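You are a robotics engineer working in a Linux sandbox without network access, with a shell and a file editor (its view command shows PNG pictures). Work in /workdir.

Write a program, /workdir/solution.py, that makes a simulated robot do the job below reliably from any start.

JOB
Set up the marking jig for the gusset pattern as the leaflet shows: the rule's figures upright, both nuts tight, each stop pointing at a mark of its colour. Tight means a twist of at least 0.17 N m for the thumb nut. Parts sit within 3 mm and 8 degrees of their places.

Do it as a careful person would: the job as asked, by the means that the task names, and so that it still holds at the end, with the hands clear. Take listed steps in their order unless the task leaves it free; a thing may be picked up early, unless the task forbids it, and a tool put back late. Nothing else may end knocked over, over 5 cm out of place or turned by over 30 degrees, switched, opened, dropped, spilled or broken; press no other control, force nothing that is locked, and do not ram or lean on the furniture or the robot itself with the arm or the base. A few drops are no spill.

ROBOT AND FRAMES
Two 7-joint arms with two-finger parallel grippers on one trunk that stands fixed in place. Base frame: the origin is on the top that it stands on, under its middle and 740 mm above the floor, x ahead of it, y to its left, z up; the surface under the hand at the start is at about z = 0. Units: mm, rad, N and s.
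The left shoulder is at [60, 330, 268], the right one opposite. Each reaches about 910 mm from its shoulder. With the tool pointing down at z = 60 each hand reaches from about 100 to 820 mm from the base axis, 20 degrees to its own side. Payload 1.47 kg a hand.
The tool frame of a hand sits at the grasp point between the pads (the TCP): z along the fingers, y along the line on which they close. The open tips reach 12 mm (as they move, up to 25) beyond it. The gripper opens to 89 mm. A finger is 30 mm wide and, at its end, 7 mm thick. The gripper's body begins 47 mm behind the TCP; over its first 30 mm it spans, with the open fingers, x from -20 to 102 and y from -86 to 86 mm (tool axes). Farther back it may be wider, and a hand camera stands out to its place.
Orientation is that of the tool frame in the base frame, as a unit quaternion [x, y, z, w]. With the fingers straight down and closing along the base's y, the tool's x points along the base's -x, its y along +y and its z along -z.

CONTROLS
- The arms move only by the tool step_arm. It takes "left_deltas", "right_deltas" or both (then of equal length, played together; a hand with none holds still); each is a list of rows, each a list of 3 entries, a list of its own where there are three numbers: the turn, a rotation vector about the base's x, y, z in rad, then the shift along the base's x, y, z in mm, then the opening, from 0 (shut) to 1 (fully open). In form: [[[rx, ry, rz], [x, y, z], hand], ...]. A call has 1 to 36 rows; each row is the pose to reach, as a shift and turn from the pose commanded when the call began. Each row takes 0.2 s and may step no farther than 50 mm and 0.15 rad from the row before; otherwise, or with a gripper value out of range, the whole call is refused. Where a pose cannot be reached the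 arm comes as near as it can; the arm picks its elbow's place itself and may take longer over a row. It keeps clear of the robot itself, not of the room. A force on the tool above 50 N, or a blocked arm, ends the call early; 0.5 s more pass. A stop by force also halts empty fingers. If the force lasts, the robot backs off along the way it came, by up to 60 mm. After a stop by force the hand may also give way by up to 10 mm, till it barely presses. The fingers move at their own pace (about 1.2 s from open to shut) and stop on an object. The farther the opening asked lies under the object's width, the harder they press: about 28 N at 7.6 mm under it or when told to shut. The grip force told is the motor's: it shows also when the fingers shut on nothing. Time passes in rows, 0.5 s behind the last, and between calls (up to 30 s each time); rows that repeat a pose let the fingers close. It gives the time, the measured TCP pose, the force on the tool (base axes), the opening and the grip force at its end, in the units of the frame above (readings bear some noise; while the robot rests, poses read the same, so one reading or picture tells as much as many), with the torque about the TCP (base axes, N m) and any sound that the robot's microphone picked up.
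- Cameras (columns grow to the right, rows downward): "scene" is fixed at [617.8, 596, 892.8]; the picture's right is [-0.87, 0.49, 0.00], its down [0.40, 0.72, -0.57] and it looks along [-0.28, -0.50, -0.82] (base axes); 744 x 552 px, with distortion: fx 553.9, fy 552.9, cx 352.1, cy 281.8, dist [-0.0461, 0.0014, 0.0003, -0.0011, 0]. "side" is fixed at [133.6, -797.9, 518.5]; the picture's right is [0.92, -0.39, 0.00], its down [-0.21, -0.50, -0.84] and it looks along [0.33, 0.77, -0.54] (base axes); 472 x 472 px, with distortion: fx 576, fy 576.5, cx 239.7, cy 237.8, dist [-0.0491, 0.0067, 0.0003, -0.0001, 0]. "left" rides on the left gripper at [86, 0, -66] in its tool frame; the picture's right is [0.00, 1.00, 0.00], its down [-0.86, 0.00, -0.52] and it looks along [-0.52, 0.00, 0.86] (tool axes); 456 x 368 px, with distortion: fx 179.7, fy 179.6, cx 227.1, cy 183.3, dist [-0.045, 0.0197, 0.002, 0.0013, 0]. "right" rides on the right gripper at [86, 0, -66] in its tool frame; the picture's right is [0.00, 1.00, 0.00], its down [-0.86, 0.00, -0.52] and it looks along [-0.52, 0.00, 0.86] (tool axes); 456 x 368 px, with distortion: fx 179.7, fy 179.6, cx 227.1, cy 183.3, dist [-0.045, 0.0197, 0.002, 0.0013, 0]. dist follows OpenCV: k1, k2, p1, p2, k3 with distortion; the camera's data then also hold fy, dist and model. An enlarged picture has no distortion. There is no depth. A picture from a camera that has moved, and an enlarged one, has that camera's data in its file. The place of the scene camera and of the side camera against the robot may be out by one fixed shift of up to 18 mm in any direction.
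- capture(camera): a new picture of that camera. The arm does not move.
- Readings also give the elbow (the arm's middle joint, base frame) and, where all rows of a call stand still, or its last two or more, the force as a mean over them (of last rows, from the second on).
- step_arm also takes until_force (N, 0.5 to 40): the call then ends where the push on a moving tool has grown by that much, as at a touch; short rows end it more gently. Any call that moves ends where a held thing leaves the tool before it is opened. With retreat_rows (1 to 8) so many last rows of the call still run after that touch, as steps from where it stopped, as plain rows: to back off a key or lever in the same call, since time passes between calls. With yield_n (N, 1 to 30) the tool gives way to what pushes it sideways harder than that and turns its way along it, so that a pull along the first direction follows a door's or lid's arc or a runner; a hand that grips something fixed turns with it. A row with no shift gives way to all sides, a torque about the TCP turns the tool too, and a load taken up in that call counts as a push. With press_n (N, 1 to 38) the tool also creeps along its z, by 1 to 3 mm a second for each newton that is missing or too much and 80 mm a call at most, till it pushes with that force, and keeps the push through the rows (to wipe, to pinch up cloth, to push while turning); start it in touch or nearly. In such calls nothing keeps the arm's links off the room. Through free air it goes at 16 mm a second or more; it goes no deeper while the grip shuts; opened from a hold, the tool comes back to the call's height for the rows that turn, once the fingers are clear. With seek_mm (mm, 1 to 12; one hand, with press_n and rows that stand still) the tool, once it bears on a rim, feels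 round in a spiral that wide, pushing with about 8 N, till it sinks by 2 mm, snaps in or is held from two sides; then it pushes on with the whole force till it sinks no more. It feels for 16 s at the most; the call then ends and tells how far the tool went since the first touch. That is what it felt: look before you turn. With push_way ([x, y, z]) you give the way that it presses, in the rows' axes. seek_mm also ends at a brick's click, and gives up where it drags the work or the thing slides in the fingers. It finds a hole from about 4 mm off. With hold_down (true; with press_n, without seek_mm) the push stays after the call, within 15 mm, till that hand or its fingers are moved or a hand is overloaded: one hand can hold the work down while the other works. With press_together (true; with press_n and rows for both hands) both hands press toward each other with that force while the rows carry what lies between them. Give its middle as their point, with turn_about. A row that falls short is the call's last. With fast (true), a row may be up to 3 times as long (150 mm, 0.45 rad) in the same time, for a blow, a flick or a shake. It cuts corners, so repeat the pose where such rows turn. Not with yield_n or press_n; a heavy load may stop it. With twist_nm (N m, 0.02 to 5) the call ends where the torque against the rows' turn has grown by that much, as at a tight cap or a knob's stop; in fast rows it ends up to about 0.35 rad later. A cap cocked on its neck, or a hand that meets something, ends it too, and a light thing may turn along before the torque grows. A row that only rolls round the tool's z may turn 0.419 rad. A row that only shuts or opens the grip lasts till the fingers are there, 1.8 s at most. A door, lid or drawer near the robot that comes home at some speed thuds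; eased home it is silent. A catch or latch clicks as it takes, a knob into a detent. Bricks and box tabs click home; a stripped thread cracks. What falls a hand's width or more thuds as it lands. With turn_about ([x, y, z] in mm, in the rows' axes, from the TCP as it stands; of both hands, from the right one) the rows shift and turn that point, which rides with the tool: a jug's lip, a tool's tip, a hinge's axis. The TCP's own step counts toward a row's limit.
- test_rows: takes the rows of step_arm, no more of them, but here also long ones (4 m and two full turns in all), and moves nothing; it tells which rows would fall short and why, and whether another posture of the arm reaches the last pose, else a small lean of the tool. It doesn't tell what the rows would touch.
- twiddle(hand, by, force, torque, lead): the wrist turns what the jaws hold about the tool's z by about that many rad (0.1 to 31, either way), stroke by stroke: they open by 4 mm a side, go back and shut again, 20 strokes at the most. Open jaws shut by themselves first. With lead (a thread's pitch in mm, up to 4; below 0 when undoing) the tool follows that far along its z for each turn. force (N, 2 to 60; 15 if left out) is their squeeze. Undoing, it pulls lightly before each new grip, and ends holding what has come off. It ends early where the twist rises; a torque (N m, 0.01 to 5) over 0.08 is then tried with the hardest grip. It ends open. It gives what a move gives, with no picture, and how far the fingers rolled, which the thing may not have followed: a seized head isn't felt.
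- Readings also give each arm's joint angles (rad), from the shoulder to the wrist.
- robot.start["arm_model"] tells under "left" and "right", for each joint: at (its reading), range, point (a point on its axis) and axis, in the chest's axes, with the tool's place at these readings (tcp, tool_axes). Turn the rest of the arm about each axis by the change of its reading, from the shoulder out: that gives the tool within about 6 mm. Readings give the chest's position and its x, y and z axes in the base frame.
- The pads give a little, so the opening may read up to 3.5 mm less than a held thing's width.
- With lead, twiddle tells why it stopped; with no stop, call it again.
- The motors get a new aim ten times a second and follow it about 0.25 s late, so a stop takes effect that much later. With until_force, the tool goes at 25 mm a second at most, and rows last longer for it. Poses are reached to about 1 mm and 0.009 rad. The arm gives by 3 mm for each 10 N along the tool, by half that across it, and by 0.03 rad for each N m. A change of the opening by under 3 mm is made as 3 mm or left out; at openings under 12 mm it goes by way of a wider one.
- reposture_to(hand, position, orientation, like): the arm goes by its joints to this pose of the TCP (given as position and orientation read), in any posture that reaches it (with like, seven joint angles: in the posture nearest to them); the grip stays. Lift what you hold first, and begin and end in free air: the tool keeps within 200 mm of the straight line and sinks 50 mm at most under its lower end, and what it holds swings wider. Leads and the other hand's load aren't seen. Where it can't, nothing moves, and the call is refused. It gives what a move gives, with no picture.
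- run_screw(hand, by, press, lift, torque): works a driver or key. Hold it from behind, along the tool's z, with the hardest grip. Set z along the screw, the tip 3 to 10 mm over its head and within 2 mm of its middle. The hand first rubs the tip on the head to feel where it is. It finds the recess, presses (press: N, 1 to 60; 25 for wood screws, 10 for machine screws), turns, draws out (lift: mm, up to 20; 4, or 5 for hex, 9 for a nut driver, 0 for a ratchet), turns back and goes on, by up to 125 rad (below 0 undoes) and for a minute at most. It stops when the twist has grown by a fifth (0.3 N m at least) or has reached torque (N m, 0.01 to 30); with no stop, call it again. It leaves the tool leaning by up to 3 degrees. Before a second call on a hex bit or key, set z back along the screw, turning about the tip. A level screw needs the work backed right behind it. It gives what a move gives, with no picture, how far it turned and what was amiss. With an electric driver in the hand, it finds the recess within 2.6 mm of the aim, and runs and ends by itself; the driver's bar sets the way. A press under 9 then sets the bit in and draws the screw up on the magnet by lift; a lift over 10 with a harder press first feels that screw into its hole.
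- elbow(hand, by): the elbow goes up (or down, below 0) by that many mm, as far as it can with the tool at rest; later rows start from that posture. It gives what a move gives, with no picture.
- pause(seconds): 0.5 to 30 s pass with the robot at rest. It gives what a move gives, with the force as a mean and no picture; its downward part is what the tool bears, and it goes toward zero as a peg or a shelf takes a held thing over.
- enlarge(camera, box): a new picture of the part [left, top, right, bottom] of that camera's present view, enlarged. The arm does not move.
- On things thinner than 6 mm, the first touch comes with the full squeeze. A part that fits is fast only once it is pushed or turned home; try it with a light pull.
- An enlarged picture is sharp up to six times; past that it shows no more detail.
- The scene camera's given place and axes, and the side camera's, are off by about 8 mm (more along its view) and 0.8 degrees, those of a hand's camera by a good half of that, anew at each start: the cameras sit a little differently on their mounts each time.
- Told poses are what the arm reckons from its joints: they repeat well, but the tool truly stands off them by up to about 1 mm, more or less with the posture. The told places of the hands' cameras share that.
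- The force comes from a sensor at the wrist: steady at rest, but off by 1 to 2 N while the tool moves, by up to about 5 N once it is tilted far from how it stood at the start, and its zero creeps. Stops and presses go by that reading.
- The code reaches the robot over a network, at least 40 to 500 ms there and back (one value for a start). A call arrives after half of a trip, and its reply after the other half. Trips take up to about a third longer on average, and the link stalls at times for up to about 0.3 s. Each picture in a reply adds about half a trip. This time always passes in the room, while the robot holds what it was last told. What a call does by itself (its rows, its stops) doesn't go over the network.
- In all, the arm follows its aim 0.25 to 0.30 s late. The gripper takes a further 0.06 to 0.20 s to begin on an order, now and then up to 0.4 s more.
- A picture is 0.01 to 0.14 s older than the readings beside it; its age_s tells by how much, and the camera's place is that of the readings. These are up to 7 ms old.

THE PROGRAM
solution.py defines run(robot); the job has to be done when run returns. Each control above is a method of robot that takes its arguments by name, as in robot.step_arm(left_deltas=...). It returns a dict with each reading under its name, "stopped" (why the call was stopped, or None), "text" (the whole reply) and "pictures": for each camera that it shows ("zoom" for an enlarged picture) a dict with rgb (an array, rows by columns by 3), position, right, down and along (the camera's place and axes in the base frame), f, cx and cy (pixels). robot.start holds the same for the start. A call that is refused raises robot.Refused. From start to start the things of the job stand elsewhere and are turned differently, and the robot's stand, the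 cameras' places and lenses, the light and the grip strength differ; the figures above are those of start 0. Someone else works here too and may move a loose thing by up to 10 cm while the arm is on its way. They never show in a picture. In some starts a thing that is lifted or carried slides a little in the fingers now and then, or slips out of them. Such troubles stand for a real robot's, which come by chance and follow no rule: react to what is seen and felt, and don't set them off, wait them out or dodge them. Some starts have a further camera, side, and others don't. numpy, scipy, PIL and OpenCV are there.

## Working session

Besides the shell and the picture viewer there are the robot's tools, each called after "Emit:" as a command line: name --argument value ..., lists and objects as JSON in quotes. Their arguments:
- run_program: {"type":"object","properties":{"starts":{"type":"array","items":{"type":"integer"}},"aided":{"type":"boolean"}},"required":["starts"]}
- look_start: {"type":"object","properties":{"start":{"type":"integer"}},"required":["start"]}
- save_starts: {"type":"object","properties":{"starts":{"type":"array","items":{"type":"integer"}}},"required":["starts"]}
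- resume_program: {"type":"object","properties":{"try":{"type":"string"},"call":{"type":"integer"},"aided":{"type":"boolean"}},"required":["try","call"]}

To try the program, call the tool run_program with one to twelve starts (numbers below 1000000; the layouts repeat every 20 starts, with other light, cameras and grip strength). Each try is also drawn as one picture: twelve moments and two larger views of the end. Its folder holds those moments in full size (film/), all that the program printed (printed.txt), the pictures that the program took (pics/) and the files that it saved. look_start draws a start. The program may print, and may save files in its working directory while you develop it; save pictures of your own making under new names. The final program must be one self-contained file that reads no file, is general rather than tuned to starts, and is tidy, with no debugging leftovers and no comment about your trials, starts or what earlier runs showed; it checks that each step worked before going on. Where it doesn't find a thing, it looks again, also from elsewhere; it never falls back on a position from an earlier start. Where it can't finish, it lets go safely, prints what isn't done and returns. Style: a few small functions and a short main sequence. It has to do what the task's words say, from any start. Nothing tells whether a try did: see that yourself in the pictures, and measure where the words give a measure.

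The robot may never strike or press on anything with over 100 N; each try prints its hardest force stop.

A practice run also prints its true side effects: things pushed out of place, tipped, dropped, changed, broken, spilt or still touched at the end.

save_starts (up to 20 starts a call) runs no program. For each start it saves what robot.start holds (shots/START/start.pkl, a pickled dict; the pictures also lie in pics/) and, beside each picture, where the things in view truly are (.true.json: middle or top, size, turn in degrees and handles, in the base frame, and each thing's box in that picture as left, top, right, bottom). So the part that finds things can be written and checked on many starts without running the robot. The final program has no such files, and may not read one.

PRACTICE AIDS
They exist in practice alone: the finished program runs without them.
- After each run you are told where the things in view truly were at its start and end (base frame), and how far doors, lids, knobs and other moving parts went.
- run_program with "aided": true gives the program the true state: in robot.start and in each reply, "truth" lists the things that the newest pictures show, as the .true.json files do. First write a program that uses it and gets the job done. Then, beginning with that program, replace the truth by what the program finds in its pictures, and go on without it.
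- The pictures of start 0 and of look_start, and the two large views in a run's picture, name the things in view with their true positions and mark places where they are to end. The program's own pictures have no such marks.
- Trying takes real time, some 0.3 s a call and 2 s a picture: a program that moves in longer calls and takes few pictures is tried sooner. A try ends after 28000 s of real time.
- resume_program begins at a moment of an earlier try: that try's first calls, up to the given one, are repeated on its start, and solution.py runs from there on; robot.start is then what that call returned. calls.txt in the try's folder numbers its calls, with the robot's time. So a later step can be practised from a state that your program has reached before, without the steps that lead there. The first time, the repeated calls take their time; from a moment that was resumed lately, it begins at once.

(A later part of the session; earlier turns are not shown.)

```bash
cd /workdir; wc -l src/*.py; cat src/a_geom.py src/b_shapes.py
```

```text
  205 src/a_geom.py
  152 src/b_shapes.py
   87 src/c_view.py
  114 src/d_fit.py
  211 src/d_search.py
  200 src/e_arm.py
  265 src/f_bench.py
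  188 src/g_plan.py
  270 src/h_work.py
   80 src/z_dev.py
 1772 total
"""Set up the gusset marking jig as its leaflet shows."""
import contextlib
import functools
import itertools
import operator
from dataclasses import dataclass

import cv2
import numpy as np
from scipy.spatial import ConvexHull
from scipy.spatial.transform import Rotation

# ---------------------------------------------------------------- poses (4 x 4, mm)

X, Y, Z = np.eye(3)
inv = np.linalg.inv
norm = np.linalg.norm
first = operator.itemgetter(0)


def pose(shift=(0, 0, 0), turn=(0, 0, 0)):
    T = np.eye(4)
    T[:3, :3] = cv2.Rodrigues(np.array(turn, float))[0]
    T[:3, 3] = shift
    return T


def flat(x, y, z=0.0, yaw=0.0):
    return pose((x, y, z), (0, 0, yaw))


def frame(origin, y_axis, z_axis):
    T = pose(origin)
    T[:3, :3] = np.c_[np.cross(y_axis, z_axis), y_axis, z_axis]
    return T


def apply(T, points):
    return np.asarray(points, float) @ T[:3, :3].T + T[:3, 3]


def shifted(T, shift):
    return pose(shift) @ T


def yaw_of(T):
    return np.arctan2(T[1, 0], T[0, 0])


def turn_between(A, B):
    """Rotation vector, in base axes, that turns A into B."""
    return Rotation.from_matrix(B[:3, :3] @ A[:3, :3].T).as_rotvec()


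def gap(A, B):
    """Distance (mm) and angle (degrees) between two poses."""
    return norm(A[:3, 3] - B[:3, 3]), np.degrees(norm(turn_between(A, B)))


def unit(v):
    return v / (norm(v, axis=-1, keepdims=True) + 1e-12)


def lifted(T, height):
    return shifted(T, (0, 0, height))


def backed(tool, distance):
    return tool @ pose((0, 0, -distance))


def lean_of(tool):
    """How many degrees the tool is off pointing straight down."""
    return np.degrees(np.arccos(np.clip(-tool[2, 2], -1, 1)))


def distinct(directions):
    """The directions without those that repeat or oppose an earlier one."""
    return directions[~np.triu(abs(directions @ directions.T) > 0.999, 1).any(0)]


# ---------------------------------------------------------------- shapes made of convex solids

class Solid:
    """A convex body: its corners, its face planes and its edges with their two faces."""

    def __init__(self, corners):
        self.corners = np.array(corners, float)
        hull = ConvexHull(self.corners)
        self.planes = np.unique(hull.equations.round(4), axis=0)
        self.edges = []
        for i, neighbours in enumerate(hull.neighbors):
            for k, j in enumerate(neighbours):
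                normals = hull.equations[[i, j], :3]
                if j > i and normals[0] @ normals[1] < 0.9999:
                    self.edges.append((*self.corners[np.delete(hull.simplices[i], k)], *normals))
        self.faces = distinct(self.planes[:, :3])
        self.runs = distinct(unit(np.array([b - a for a, b, *_ in self.edges])))
        self.centre = (self.corners.min(0) + self.corners.max(0)) / 2
        self.radius = norm(self.corners - self.centre, axis=1).max()

    def distance(self, points):
        """Negative inside; outside it is never more than the true distance."""
        return (points @ self.planes[:, :3].T + self.planes[:, 3]).max(1)

    def hides(self, eye, points):
        at_eye = self.planes[:, :3] @ eye + self.planes[:, 3] + 0.2
        at_end = points @ self.planes[:, :3].T + self.planes[:, 3] + 0.2
        cross = at_eye / (at_eye - at_end + 1e-12)
        enter = np.where(at_eye > 0, np.where(at_end < 0, cross, 2), 0).max(1)
        leave = np.where((at_eye <= 0) & (at_end > 0), cross, 1).min(1)
        return enter < leave


def box(xs, ys, zs):
    return Solid(list(itertools.product(xs, ys, zs)))


def circle(x, y, z, radius, n=24):
    a = np.arange(n) * 2 * np.pi / n
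    return np.c_[x + radius * np.cos(a), y + radius * np.sin(a), np.full(n, z)]


def rectangle(x, y, z, half_x, half_y):
    return np.array([[x + i * half_x, y + j * half_y, z] for i, j in ((-1, -1), (1, -1), (1, 1), (-1, 1))])


def turned(profile, x=0, y=0, n=24):
    """A round solid from (radius, height) pairs."""
    return Solid(np.vstack([circle(x, y, z, r, n) for r, z in profile]))


def along(a, b, spacing):
    n = max(1, round(norm(b - a) / spacing))
    return a + np.outer((np.arange(n) + 0.5) / n, b - a)


class Shape:
    """Solids, and closed outlines drawn on them, sampled along their edges."""

    def __init__(self, solids, outlines=(), spacing=1.5, downward=()):
        self.solids = solids
        self.corners = np.vstack([s.corners for s in solids])
        self.centre = (self.corners.min(0) + self.corners.max(0)) / 2
        self.radius = norm(self.corners - self.centre, axis=1).max()
        edges = [e for s in solids for e in s.edges]
        for loops, normal in ((outlines, Z), (downward, -Z)):
            edges += [(a, b, normal, normal) for loop in loops for a, b in zip(loop, np.roll(loop, -1, 0))]
        samples = np.array([[p, unit(b - a), n0, n1] for a, b, n0, n1 in edges
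                            for p in along(a, b, max(spacing, norm(b - a) / 40))])
        self.points, self.tangents, self.normals = samples[:, 0], samples[:, 1], samples[:, 2:]
        bend = (samples[:, 2] * samples[:, 3]).sum(1)
        self.sharp = (bend < 0.85) | (bend > 0.9999)

    def distance(self, points):
        return np.min([s.distance(points) for s in self.solids], 0)

    def hides(self, eye, points):
        hidden = np.zeros(len(points), bool)
        rays = unit(points - eye)
        for s in self.solids:
            near = np.flatnonzero(norm(np.cross(rays, s.centre - eye), axis=1) < s.radius)
            if len(near):
                hidden[near] |= s.hides(eye, points[near])
        return hidden

    def visible(self, eye):
        """Indices of the edge samples that show from the eye, and which of them are silhouette."""
        facing = np.einsum('nkj,nj->nk', self.normals, unit(eye - self.points)) > 0.02
        rim = facing[:, 0] != facing[:, 1]
        seen = np.flatnonzero(rim | (facing.all(1) & self.sharp))
        seen = seen[~self.hides(eye, self.points[seen])]
        return seen, rim[seen]


def separation(a, A, b, B):
    """The width of the widest slab between two solids at these poses; negative if they overlap."""
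    T = inv(A) @ B
    across = np.cross(a.runs[:, None], b.runs @ T[:3, :3].T).reshape(-1, 3)
    axes = np.vstack([a.faces, b.faces @ T[:3, :3].T, unit(across[norm(across, axis=1) > 0.05])])
    one, other = a.corners @ axes.T, apply(T, b.corners) @ axes.T
    return np.maximum(one.min(0) - other.max(0), other.min(0) - one.max(0)).max()


class Space:
    """The room that some things take up."""

    def __init__(self, things):
        self.bodies = [(solid, thing.pose) for thing in things for solid in thing.shape.solids]
        corners = [apply(T, solid.corners) for solid, T in self.bodies]
        self.low, self.high = np.array([c.min(0) for c in corners]), np.array([c.max(0) for c in corners])

    def clearance(self, shape, T, enough, hopeless=-np.inf):
        """How far the shape keeps off the things; exact only between hopeless and enough."""
        least = enough
        for solid in shape.solids:
            corners = apply(T, solid.corners)
            gaps = np.maximum(self.low - corners.max(0), corners.min(0) - self.high).max(1)
            for k in np.flatnonzero(gaps < least):
                least = min(least, max(gaps[k], separation(solid, T, *self.bodies[k])))
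                if least < hopeless:
                    return least
        return least




# ---------------------------------------------------------------- the things of the job

SLOTS = 25.4 * np.arange(-5, 6)


def block(x, y, half_x, half_y, bottom, top):
    return box((x - half_x, x + half_x), (y - half_y, y + half_y), (bottom, top))


def peg(y=0):
    return Solid(np.vstack([rectangle(0, y, 1, 4, 6), rectangle(0, y, -9.8, 4, 6), rectangle(0, y, -12, 2.5, 4.5)]))


def tray():
    return ([block(0, 0, 159.5, 109.5, 0, 7)] + [block(0, y, 159.5, 2, 0, 11) for y in (-107.5, 107.5)]
            + [block(x, 0, 2, 109.5, 0, 11) for x in (-157.5, 157.5)])


def line(a, b):
    return np.array([a, b], float)


def fingertip(opening):
    """How far the fingertips reach beyond the TCP."""
    return np.sqrt(55 ** 2 - (opening / 2 - 8.94) ** 2) - 29.64


@functools.cache
def hand_shape(opening, shut_to=None, wrist=True):
    """The hand in its tool frame, fingers first; they include the way that they go in shutting to a width."""
    half, inner = opening / 2, (shut_to or opening) / 2
    tip = max(fingertip(opening), fingertip(2 * inner))
    solids = []
    for s in (-1, 1):
        knuckle = ((half + 3, tip - 40), (half + 18, tip - 42), (min(half + 50, 88), tip - 66), (50, -75), (10, -47))
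        solids += [box((-15.3, 15.3), (s * inner, s * (half + 7)), (tip - 40, tip)),
                   box((-8.5, 8.5), (s * (half + 1), s * (half + 13.5)), (tip - 45, tip - 8)),
                   Solid([(x, s * y, z) for x in (-14, 14) for y, z in knuckle])]
    solids.append(Solid(np.vstack([rectangle(0, 0, -47, 25, 52), rectangle(0, 0, -150, 38, 52)])))
    if wrist:
        camera = ((92, -61), (107, -84), (86, -104), (30, -128), (66, -78))
        solids += [Solid([(x, y, z) for y in (-16, 16) for x, z in camera]), block(-43, 0, 14, 18, -120, -80),
                   turned(((50, -140), (50, -270)), n=12)]
    return Shape(solids, spacing=4)


WRIST = Shape([turned(((30, -180), (70, -215), (82, -250), (60, -295)), 42, 0, 12)], spacing=20)
JIG = Shape([block(0, 0, 190, 72, 0, 20), turned(((9, 20), (9, 32)), 172, -45)]
            + [turned(((3, 20), (3, 34), (2, 35)), x, 23, 12) for x in (-168, 168)]
            + [turned(((2.5, 20), (2.5, 26), (1.35, 28)), x, y, 12) for x, y in ((-142, -23), (142, -35))],
            [rectangle(x, 52, 20, 4.3, 6.3) for x in SLOTS]
            + [rectangle(-165, y, 20, 4.4, 6.4) for y in (-25, -55)] + [circle(172, -45, 32, 5.5)], spacing=3)
LEFT_TRAY = Shape(tray() + [block(-110, -79, 14, 14, 7, 31), block(-20, -79, 29.7, 12.8, 7, 21)]
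                  + [block(x, y, 4.8, 20, 7, 21) for x in (-100, 100) for y in (-19, 59)]
                  + [turned(((r, 7), (r, top)), x, -79, 8) for x in (70, 130) for r, top in ((7, 13), (2.6, 23))],
                  [rectangle(x, -79, 21, 6.4, 4.4) for x in (-35, -5)], spacing=3)
RIGHT_TRAY = Shape(tray() + [block(37.5, 25, 14.7, 62.5, 7, 21), block(113.7, 0, 14.7, 87.5, 7, 21)],
                   [rectangle(x, y, 21, 6.4, 4.4) for x in (37.5, 113.7) for y in (-75, -25, 25, 75)][1:], spacing=3)
LEAFLET = Shape([Solid([(x, y, z) for y in (-210, 210) for x, z in ((0, 0), (0, 5), (154, 270), (300, 0))])], spacing=5)
TABLE = Shape([box((-200, 1000), (-900, 900), (-100, 0))])
TRUNK = Shape([turned(((55, 0), (55, 85)), n=12), block(-10, 0, 90, 26, 75, 113), turned(((25, 100), (25, 700)), -15, 0, 8)]
              + [turned(((r, 0), (r, top)), 60, y, 12) for y in (-330, 330) for r, top in ((67, 15), (52, 330))], spacing=20)


@dataclass(eq=False)
class Kind:
    """A kind of loose part. Its frame has z up and its origin on the face that it sits on in the jig."""
    name: str
    count: int
    shape: Shape
    colours: tuple        # its own, then those of its trim
    waists: list          # boxes that can be gripped: middle, half sizes, the axis to shut along, and a cost
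    likeness: int = 1     # how many turns about z leave it the same
    rests: tuple = ()     # directions that may point up when it is put aside
    entry: float = 0.0    # how far above its seat it meets the jig's studs, pins or slots
    drop: float = 0.0     # how far above its seat the fingers may have to let it go
    lean: float = 62.0    # how many degrees the hand may lean in fitting it
    squeeze: float = 8.0  # how far under its width the fingers are told to shut
    leeway: float = 2.3   # how far off its place it may be seen to sit
    marks: tuple = ()     # points where the trim's colours tell its ends apart

    def turns(self):
        return [flat(0, 0, 0, 2 * np.pi * k / self.likeness) for k in range(self.likeness)]


RULE = Kind(
    "rule", 1,
    Shape([block(0, 0, 180, 15, 0, 3)],
          [circle(x, 0, 3, 3.6) for x in (-168, 168)] + [line((x, -14, 3), (x, 14, 3)) for x in (-160, -152.4)]
          + [line((x, y, 3), (x, y + 5, 3)) for x in SLOTS for y in (-10, 9.5)]),
    ("pale", "red"), [((0, 0, 1.5), (12, 15, 1.5), 1, 0)],
    entry=15, drop=4, lean=1, squeeze=2, marks=[(-156.2, y, 3) for y in (-8, 0, 8)])
PATTERN = Kind(
    "pattern", 1,
    Shape([block(0, 0, 152.4, 29, 0, 2)],
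          [circle(-142, 0, 2, 3.1), circle(142, -12, 2, 3.1), circle(-85, -4, 2, 23.2, 48), circle(108, -4, 2, 23.2, 48),
           line((0, -27, 2), (0, 18, 2))]),
    ("cream", "red", "gold", "blue"), [((0, 0, 1), (12, 29, 1), 1, 0)],
    entry=8, drop=6, lean=1, squeeze=1.5, marks=[(x, 25.5, 2) for x in SLOTS])
NUT = Kind(
    "nut", 2,
    Shape([turned(((11.3, 3.8), (12, 4.5), (12, 13.2), (11.3, 13.9))), turned(((7.3, 0), (7.3, 5)))],
          [circle(0, 0, 13.9, 3.5)], downward=[circle(0, 0, 0, 3.5)]),
    ("gold", "cream", "pale"), [((0, 0, 8.9), (3, 12, 4.4), 1, 0)],
    likeness=24, rests=(Z, X, -X), entry=6, lean=1)
FENCE = Kind(
    "fence", 1, Shape([block(0, 0, 10.75, 27.75, 0.2, 17.9), peg(-15), peg(15)]),
    ("dark", "pale"), [((0, 0, 9), (10.75, 16, 8.8), 0, 0), ((0, 0, 9), (10.75, 27.75, 8.8), 1, 0.3),
                       ((7.6, 0, 9), (3.1, 16, 8.85), 2, 1)],
    likeness=2, rests=(Z, X, -X, -Z), entry=12)
STOP = Shape([block(0, 0, 7.8, 9.75, 0.3, 19.8), peg(),
              Solid([(x, y, z) for z in (4.8, 9) for x, y in ((-5.9, -9.6), (5.9, -9.6), (0, -18.8))])])
STOP_WAISTS = [((0, 0, 10), (7.8, 9.75, 9.75), 0, 0), ((0, 0, 14.7), (7.8, 9.75, 5.1), 1, 0),
               ((0, 0, 3.9), (3, 4.5, 15.9), 2, 1), ((0, -4.5, 6.9), (3.2, 14.25, 2.1), 1, 2)]
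STOPS = [Kind(f"{name} stop", count, STOP, (colour,), STOP_WAISTS, rests=(Z, X, -X, -Y, -Z), entry=12)
         for name, colour, count in (("red", "red", 3), ("yellow", "gold", 2), ("blue", "blue", 2))]
SQUARE = Kind(
    "try square", 1,
    Shape([box((-33.5, 37.9), (12.1, 25.3), (0.5, 18.7)), box((-38, 38), (10.6, 27), (0, 1)),
           box((-38, -21.6), (-27.3, 12), (0, 1))], [circle(x, 18.6, 18.7, 2.7, 12) for x in (-20, 24)]),
    ("brown", "table", "dark", "gold"), [((0, 18.7, 11), (14, 6.6, 7.7), 1, 0), ((2.2, 18.7, 11), (35.7, 6.6, 7.7), 0, 1.5)],
    rests=(Z,))
WEIGHT = Kind(
    "weight", 2,
    Shape([turned(((20.6, 0), (20.6, 14.3), (7, 15.3))), turned(((6.8, 14), (6.8, 26))),
           turned(((9.6, 25), (9.6, 35.3), (8.6, 36.3)))]),
    ("gold", "cream", "pale"), [((0, 0, 30), (3, 9.6, 5.5), 1, 0), ((0, 0, 8), (4, 20.6, 6.3), 1, 0.3)],
    likeness=24, rests=(Z,))
PENCIL = Kind(
    "pencil", 1, Shape([turned(((3.9, 0), (3.9, 90), (0.3, 108)), n=12)]),
    ("green", "wood", "dark"), [((0, 0, 70), (1, 3.7, 14), 1, 0)],
    likeness=24, rests=(X, -X), entry=12, lean=85, leeway=16, marks=[(0, 0, z) for z in (94, 96, 98)])
KINDS = [RULE, PATTERN, PENCIL, FENCE, SQUARE, WEIGHT, *STOPS, NUT]


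@dataclass(eq=False)
class Thing:
    """Something on the bench. A part has a kind, and a place in the jig's frame once it is fitted."""
    shape: Shape
    pose: np.ndarray
    kind: Kind = None
    place: np.ndarray = None
    moves: int = 0

    @property
    def centre(self):
        return apply(self.pose, self.shape.centre)
```

```bash
cd /workdir; cat src/h_work.py
```

```text
# ---------------------------------------------------------------- moving a part

RISE, HOVER = 45, 25
STUD_THREAD = 6


def look_at(bench, arm, part, spread, views=()):
    """Take one more picture of a part that lies about where it is expected, and correct its pose."""
    views = [*views, arm.zoom(part.centre, 1.15 * part.shape.radius + 8)]
    merit, T = refit(part.kind, part.pose, views, bench.beside(part), spread)
    if merit < 0.55:
        raise Trouble(f"the {part.kind.name} is not where it was expected")
    part.pose = T
    return views


def reach_for(bench, arm, part, grasp_pose, spread):
    """Bring the open fingers around the part, looking twice on the way."""
    expected = part.pose
    travel(bench, arm, lookout(part.pose @ grasp_pose))
    views = look_at(bench, arm, part, spread)
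    if arm.feel(backed(part.pose @ grasp_pose, 35), 10) > 3:
        raise Trouble(f"something is in the way of the {part.kind.name}")
    look_at(bench, arm, part, spread, views)
    distance, angle = gap(part.pose, expected)
    if distance > 6 or angle > 8:
        raise Trouble(f"the {part.kind.name} has moved")
    if arm.feel(part.pose @ grasp_pose, 2.5, 4) > 2.5 + part.kind.drop / 4:
        raise Trouble(f"the fingers don't get around the {part.kind.name}")


def take(bench, leg):
    """Grip the part and lift it."""
    arm, part, grasp = leg.arm, leg.take.part, leg.grasp
    part.pose = leg.take.pose
    reach_for(bench, arm, part, grasp.pose, (2, 2, 1.5, 1, 1, 3) if part.shape.radius < 100 else (2, 2, 1, 0.3, 0.2, 0.7))
    arm.grip(grasp.width - part.kind.squeeze)
    if not arm.grips(grasp.width):
        raise Trouble(f"the fingers missed the {part.kind.name}")
    arm.part, arm.hold = part, inv(arm.pose) @ part.pose
    arm.hold[1, 3] = inv(grasp.pose)[1, 3]
    if arm.feel(lifted(arm.pose, RISE), 5, 12) > 5 or not arm.grips(grasp.width):
        raise Trouble(f"the {part.kind.name} did not come up")


def aim(bench, leg):
    """See how the part sits in the fingers and where the jig lies; returns the tool's pose with the part at its end."""
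    arm, part, kind = leg.arm, leg.take.part, leg.take.part.kind
    part.pose = arm.pose @ arm.hold
    views = [arm.zoom(part.centre, 1.15 * part.shape.radius + 12)]
    spread = np.array((2, 0.5, 2, 1, 2, 1)) * (1, 1, 1, *[min(1, 50 / part.shape.radius)] * 3)
    merit, T = refit(kind, arm.pose @ arm.hold, views, bench.beside(part), spread, arm.pose)
    if merit < 0.7:
        slid = refit(kind, arm.pose @ arm.hold, views, bench.beside(part), spread * (4, 1, 3, 1.5, 7, 1.5), arm.pose)
        merit, T = max((merit, T), slid, key=first)
    if merit < 0.5 or not arm.grips(leg.grasp.width):
        raise Trouble(f"the {kind.name} has slipped")
    part.pose, arm.hold = T, inv(arm.pose) @ T
    if leg.give.place is None:
        return leg.give.pose @ inv(arm.hold)
    if part.shape.radius < 100:
        views.append(arm.zoom(apply(bench.jig.pose, leg.give.place[:3, 3]), 130))
    bench.move_jig(fit(JIG, bench.jig.pose, views, (1.5, 1.5, 0.7, 0.1, 0.1, 0.4), bench.parts))
    return bench.jig.pose @ leg.give.place @ inv(arm.hold)


def lower(arm, goal, slack):
    """Lower the hand to within the slack of the goal's height; after a touch, go on from where it has given way to."""
    for force in (4, 6, 9):
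        if arm.feel(goal, 1.5, force) < slack:
            return True
        goal = lifted(arm.pose, goal[2, 3] - arm.pose[2, 3])
    return False


def deliver(bench, leg):
    """Carry the part over its end, line it up, and lower it till it or a finger touches."""
    arm, part, kind = leg.arm, leg.take.part, leg.take.part.kind
    entry = 0 if leg.give.place is None else kind.entry
    travel(bench, arm, lifted(leg.give.pose @ inv(arm.hold), kind.entry + HOVER))
    for _ in range(3):
        for look in range(4):
            goal = aim(bench, leg)
            if look and offset(kind, part.pose, lifted(goal @ arm.hold, entry + 6), 0.2) < 0.8:
                break
            if Space(bench.things(part)).clearance(leg.grasp.hand, lifted(goal, kind.drop), 1) < -1.5:
                raise Trouble(f"the {kind.name} has slid too far in the fingers")
            arm.feel(lifted(goal, entry + 6))
        if lower(arm, lifted(goal, -1.5), kind.drop + 4.5):
            part.pose = goal @ arm.hold
            return
        arm.feel(lifted(goal, entry + 12), 5, 12)
    raise Trouble(f"the {kind.name} does not go in")


def offset(kind, T, goal, height_share=0.6):
    """How far the farthest corner of a part lies from where it would be at the goal; height counts less."""
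    corners = kind.shape.corners * (Z if kind.likeness > 2 else 1)
    return min(norm((apply(T, corners) - apply(goal @ turn, corners)) * (1, 1, height_share), axis=1).max() for turn in kind.turns[:2])


def let_go(arm, opening):
    arm.part = None
    arm.grip(opening)
    start = arm.pose
    arm.feel(backed(start, 35), 5, 10)
    arm.play(rows_between(arm.pose, lookout(start), 25))


def put_back(bench, leg):
    """After trouble: lower what the hand still holds where it came from, let go, and have the part looked for."""
    arm, part = leg.arm, leg.take.part
    if arm.part and arm.grips(leg.grasp.width):
        with contextlib.suppress(Trouble):
            if arm.pose[2, 3] > (leg.take.pose @ leg.grasp.pose)[2, 3] + 15 or gap(arm.pose @ arm.hold, leg.take.pose)[0] > 15:
                travel(bench, arm, lifted(leg.take.pose @ inv(arm.hold), RISE))
        arm.feel(lifted(arm.pose, -arm.pose[2, 3]), 3, 4)
    if arm.part:
        part.pose = arm.pose @ arm.hold
        part.pose[2, 3] = min(part.pose[2, 3], 25)
    let_go(arm, leg.grasp.opening)
    bench.forget(part)


def move(bench, leg):
    part = leg.take.part
    try:
        take(bench, leg)
        deliver(bench, leg)
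    except Trouble:
        put_back(bench, leg)
        raise
    let_go(leg.arm, leg.grasp.opening)
    part.moves += 1
    try:
        look_at(bench, leg.arm, part, (1.5, 1.5, 1, 2, 2, 2) if part.shape.radius < 100 else (1, 1, 1, 0.5, 0.5, 0.3))
    except Trouble:
        bench.forget(part)
        raise


def put_in_place(bench, kind, place):
    """Bring a part of this kind to its place, given in the jig's frame, and return it."""
    setbacks = 0
    for _ in range(12):
        try:
            if bench.hints or not bench.loose(kind):
                search(bench)
            for part in bench.parts:
                if part.kind is kind and offset(kind, part.pose, bench.jig.pose @ place) < kind.leeway:
                    part.place = place
                    return part
            if not bench.loose(kind):
                break
            move(bench, plan_move(bench, kind, place, 0.7 * setbacks))
        except Trouble as trouble:
            print(f"Trying again: {trouble}.")
            setbacks += 1
    raise Trouble(f"the {kind.name} could not be {'fitted' if bench.loose(kind) else 'found'}")


def plan_strokes(bench, nut):
    """An arm, the grasp with which its strokes on the nut begin, and how far it is free to roll from there."""
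    space = Space(bench.things(nut))
    grasps = np.array([pointing_down(0, 0, fingertip(24) - 2.5) @ turn for turn in NUT.turns])
    arms = sorted(bench.arms, key=lambda arm: arm.distance_to(nut.centre) + 200 * arm.parked)
    for steps, arm in itertools.product((10, 6, 3), arms):
        costs = [strain(arm, T, space) + 9 * (space.clearance(hand_shape(38), T, 3) < 3) for T in nut.pose @ grasps]
        for cost, k in sorted((np.roll(costs, -k)[:steps + 1].max(), k) for k in range(len(grasps))):
            if cost < 2.5:
                make_way(bench, arm)
                arm.asked, stroke = 36, nut.pose @ np.roll(grasps, -k, 0)[:steps + 1]
                if way_to(bench, arm, lookout(stroke[0]), stroke):
                    return arm, grasps[k], steps * 2 * np.pi / len(grasps)
    raise Trouble("no hand has room to turn the nut")


def tighten(bench, nut):
    """Screw a nut that rests on its stud down until the twist rises, and give it one more hard stroke."""
    nut.pose, seat = bench.jig.pose @ nut.place, lifted(nut.place, -STUD_THREAD)
    arm, grasp_pose, sweep = plan_strokes(bench, nut)
    reach_for(bench, arm, nut, grasp_pose, (1.5, 1.5, 0.1, 0.01, 0.01, 0.01))
    start = arm.pose
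    firm = any(arm.stroke(start, sweep, 0.2) for _ in range(int(2 * np.pi * (STUD_THREAD + 2) / sweep)))
    arm.stroke(start, 0.7, 0.26)
    let_go(arm, 36)
    nut.pose = bench.jig.pose @ seat
    look_at(bench, arm, nut, (0.5, 0.5, 3, 1, 1, 1))
    if not firm or offset(NUT, nut.pose, bench.jig.pose @ seat) > 2:
        raise Trouble("a nut could not be tightened")
    nut.place = seat


# ---------------------------------------------------------------- the job

def read_marks(bench):
    """For each kind of stop, the slots (their x in the jig) that face the pattern's marks of its colour."""
    pattern = next(part for part in bench.parts if part.kind is PATTERN)
    arm = min(bench.arms, key=lambda arm: arm.distance_to(pattern.centre) + 200 * arm.parked)
    views = []
    for turn in (0, 90, -90, 45):
        look_from(bench, arm, pattern.centre, 260, turn)
        views += [arm.zoom(apply(pattern.pose, (x, 20, 2)), 85) for x in (-65, 65)]
        T = fit(pattern.shape, pattern.pose, views, (2, 2, 0.5, 0.1, 0.1, 0.5), bench.beside(pattern))
        slots = {kind: SLOTS[marks_seen(kind.colours, apply(T, PATTERN.marks), views) > 0.45] for kind in STOPS}
        if all(len(slots[kind]) == kind.count for kind in STOPS):
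            return slots
    raise Trouble("the pattern's marks could not be read")


def disturbed(bench):
    """Look over the jig from two sides; returns the parts that have left their places."""
    found = []
    for side in (-1, 1):
        parts = [part for part in bench.parts if part.place is not None and part.kind not in (RULE, PATTERN, NUT)
                 and side * (part.place[0, 3] - 1) > 0]
        middle = apply(bench.jig.pose, (90 * side, 0, 20))
        arm, shots = min(bench.arms, key=lambda arm: arm.distance_to(middle) + 200 * arm.parked), []
        for turn in (-70, 70):
            look_from(bench, arm, middle, 280, turn)
            shots.append([arm.zoom(middle, 150)] + [arm.zoom(part.centre, 1.15 * part.shape.radius + 15) for part in parts])
        wide_views, *close_views = map(list, zip(*shots))
        bench.move_jig(fit(JIG, bench.jig.pose, wide_views, (1.5, 1.5, 1, 0.1, 0.1, 0.4), bench.parts))
        for part, views in zip(parts, close_views):
            merit, T = refit(part.kind, part.pose, views, bench.beside(part), (1.5, 1.5, 1, 2, 2, 2))
            if merit < 0.55 or offset(part.kind, T, part.pose) > part.kind.leeway:
                found.append(part)
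    return found


def assemble(bench):
    """The leaflet's steps, in its order."""
    put_in_place(bench, RULE, flat(0, 23, 20))
    for x in (-168, 168):
        tighten(bench, put_in_place(bench, NUT, flat(x, 23, 23 + STUD_THREAD)))
    put_in_place(bench, FENCE, flat(-165, -40, 20))
    put_in_place(bench, PATTERN, flat(0, -23, 20))
    for kind, slots in read_marks(bench).items():
        for x in slots:
            put_in_place(bench, kind, flat(x, 52, 20))
    put_in_place(bench, SQUARE, flat(38, -20.2, 22))
    for x in (-85, 108):
        put_in_place(bench, WEIGHT, flat(x, -27, 22))
    put_in_place(bench, PENCIL, flat(172, -45, 20))


def recheck(bench):
    for _ in range(3):
        strays = [(part, part.place) for part in disturbed(bench)]
        if not strays:
            return
        for part, place in strays:
            bench.forget(part)
            put_in_place(bench, part.kind, place)
    raise Trouble("parts keep leaving their places")


def run(robot):
    bench = Bench(robot)
    try:
        survey(bench)
        assemble(bench)
        recheck(bench)
        print("The jig is set up.")
    except (Trouble, robot.Refused) as trouble:
        undone = [kind.name for kind in KINDS if bench.loose(kind) or kind in bench.missing()]
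        print(f"Not done: {trouble}. Still to be fitted: {', '.join(undone) or 'nothing'}.")
    for arm in bench.arms:
        with contextlib.suppress(Trouble, robot.Refused):
            park(bench, arm)
```

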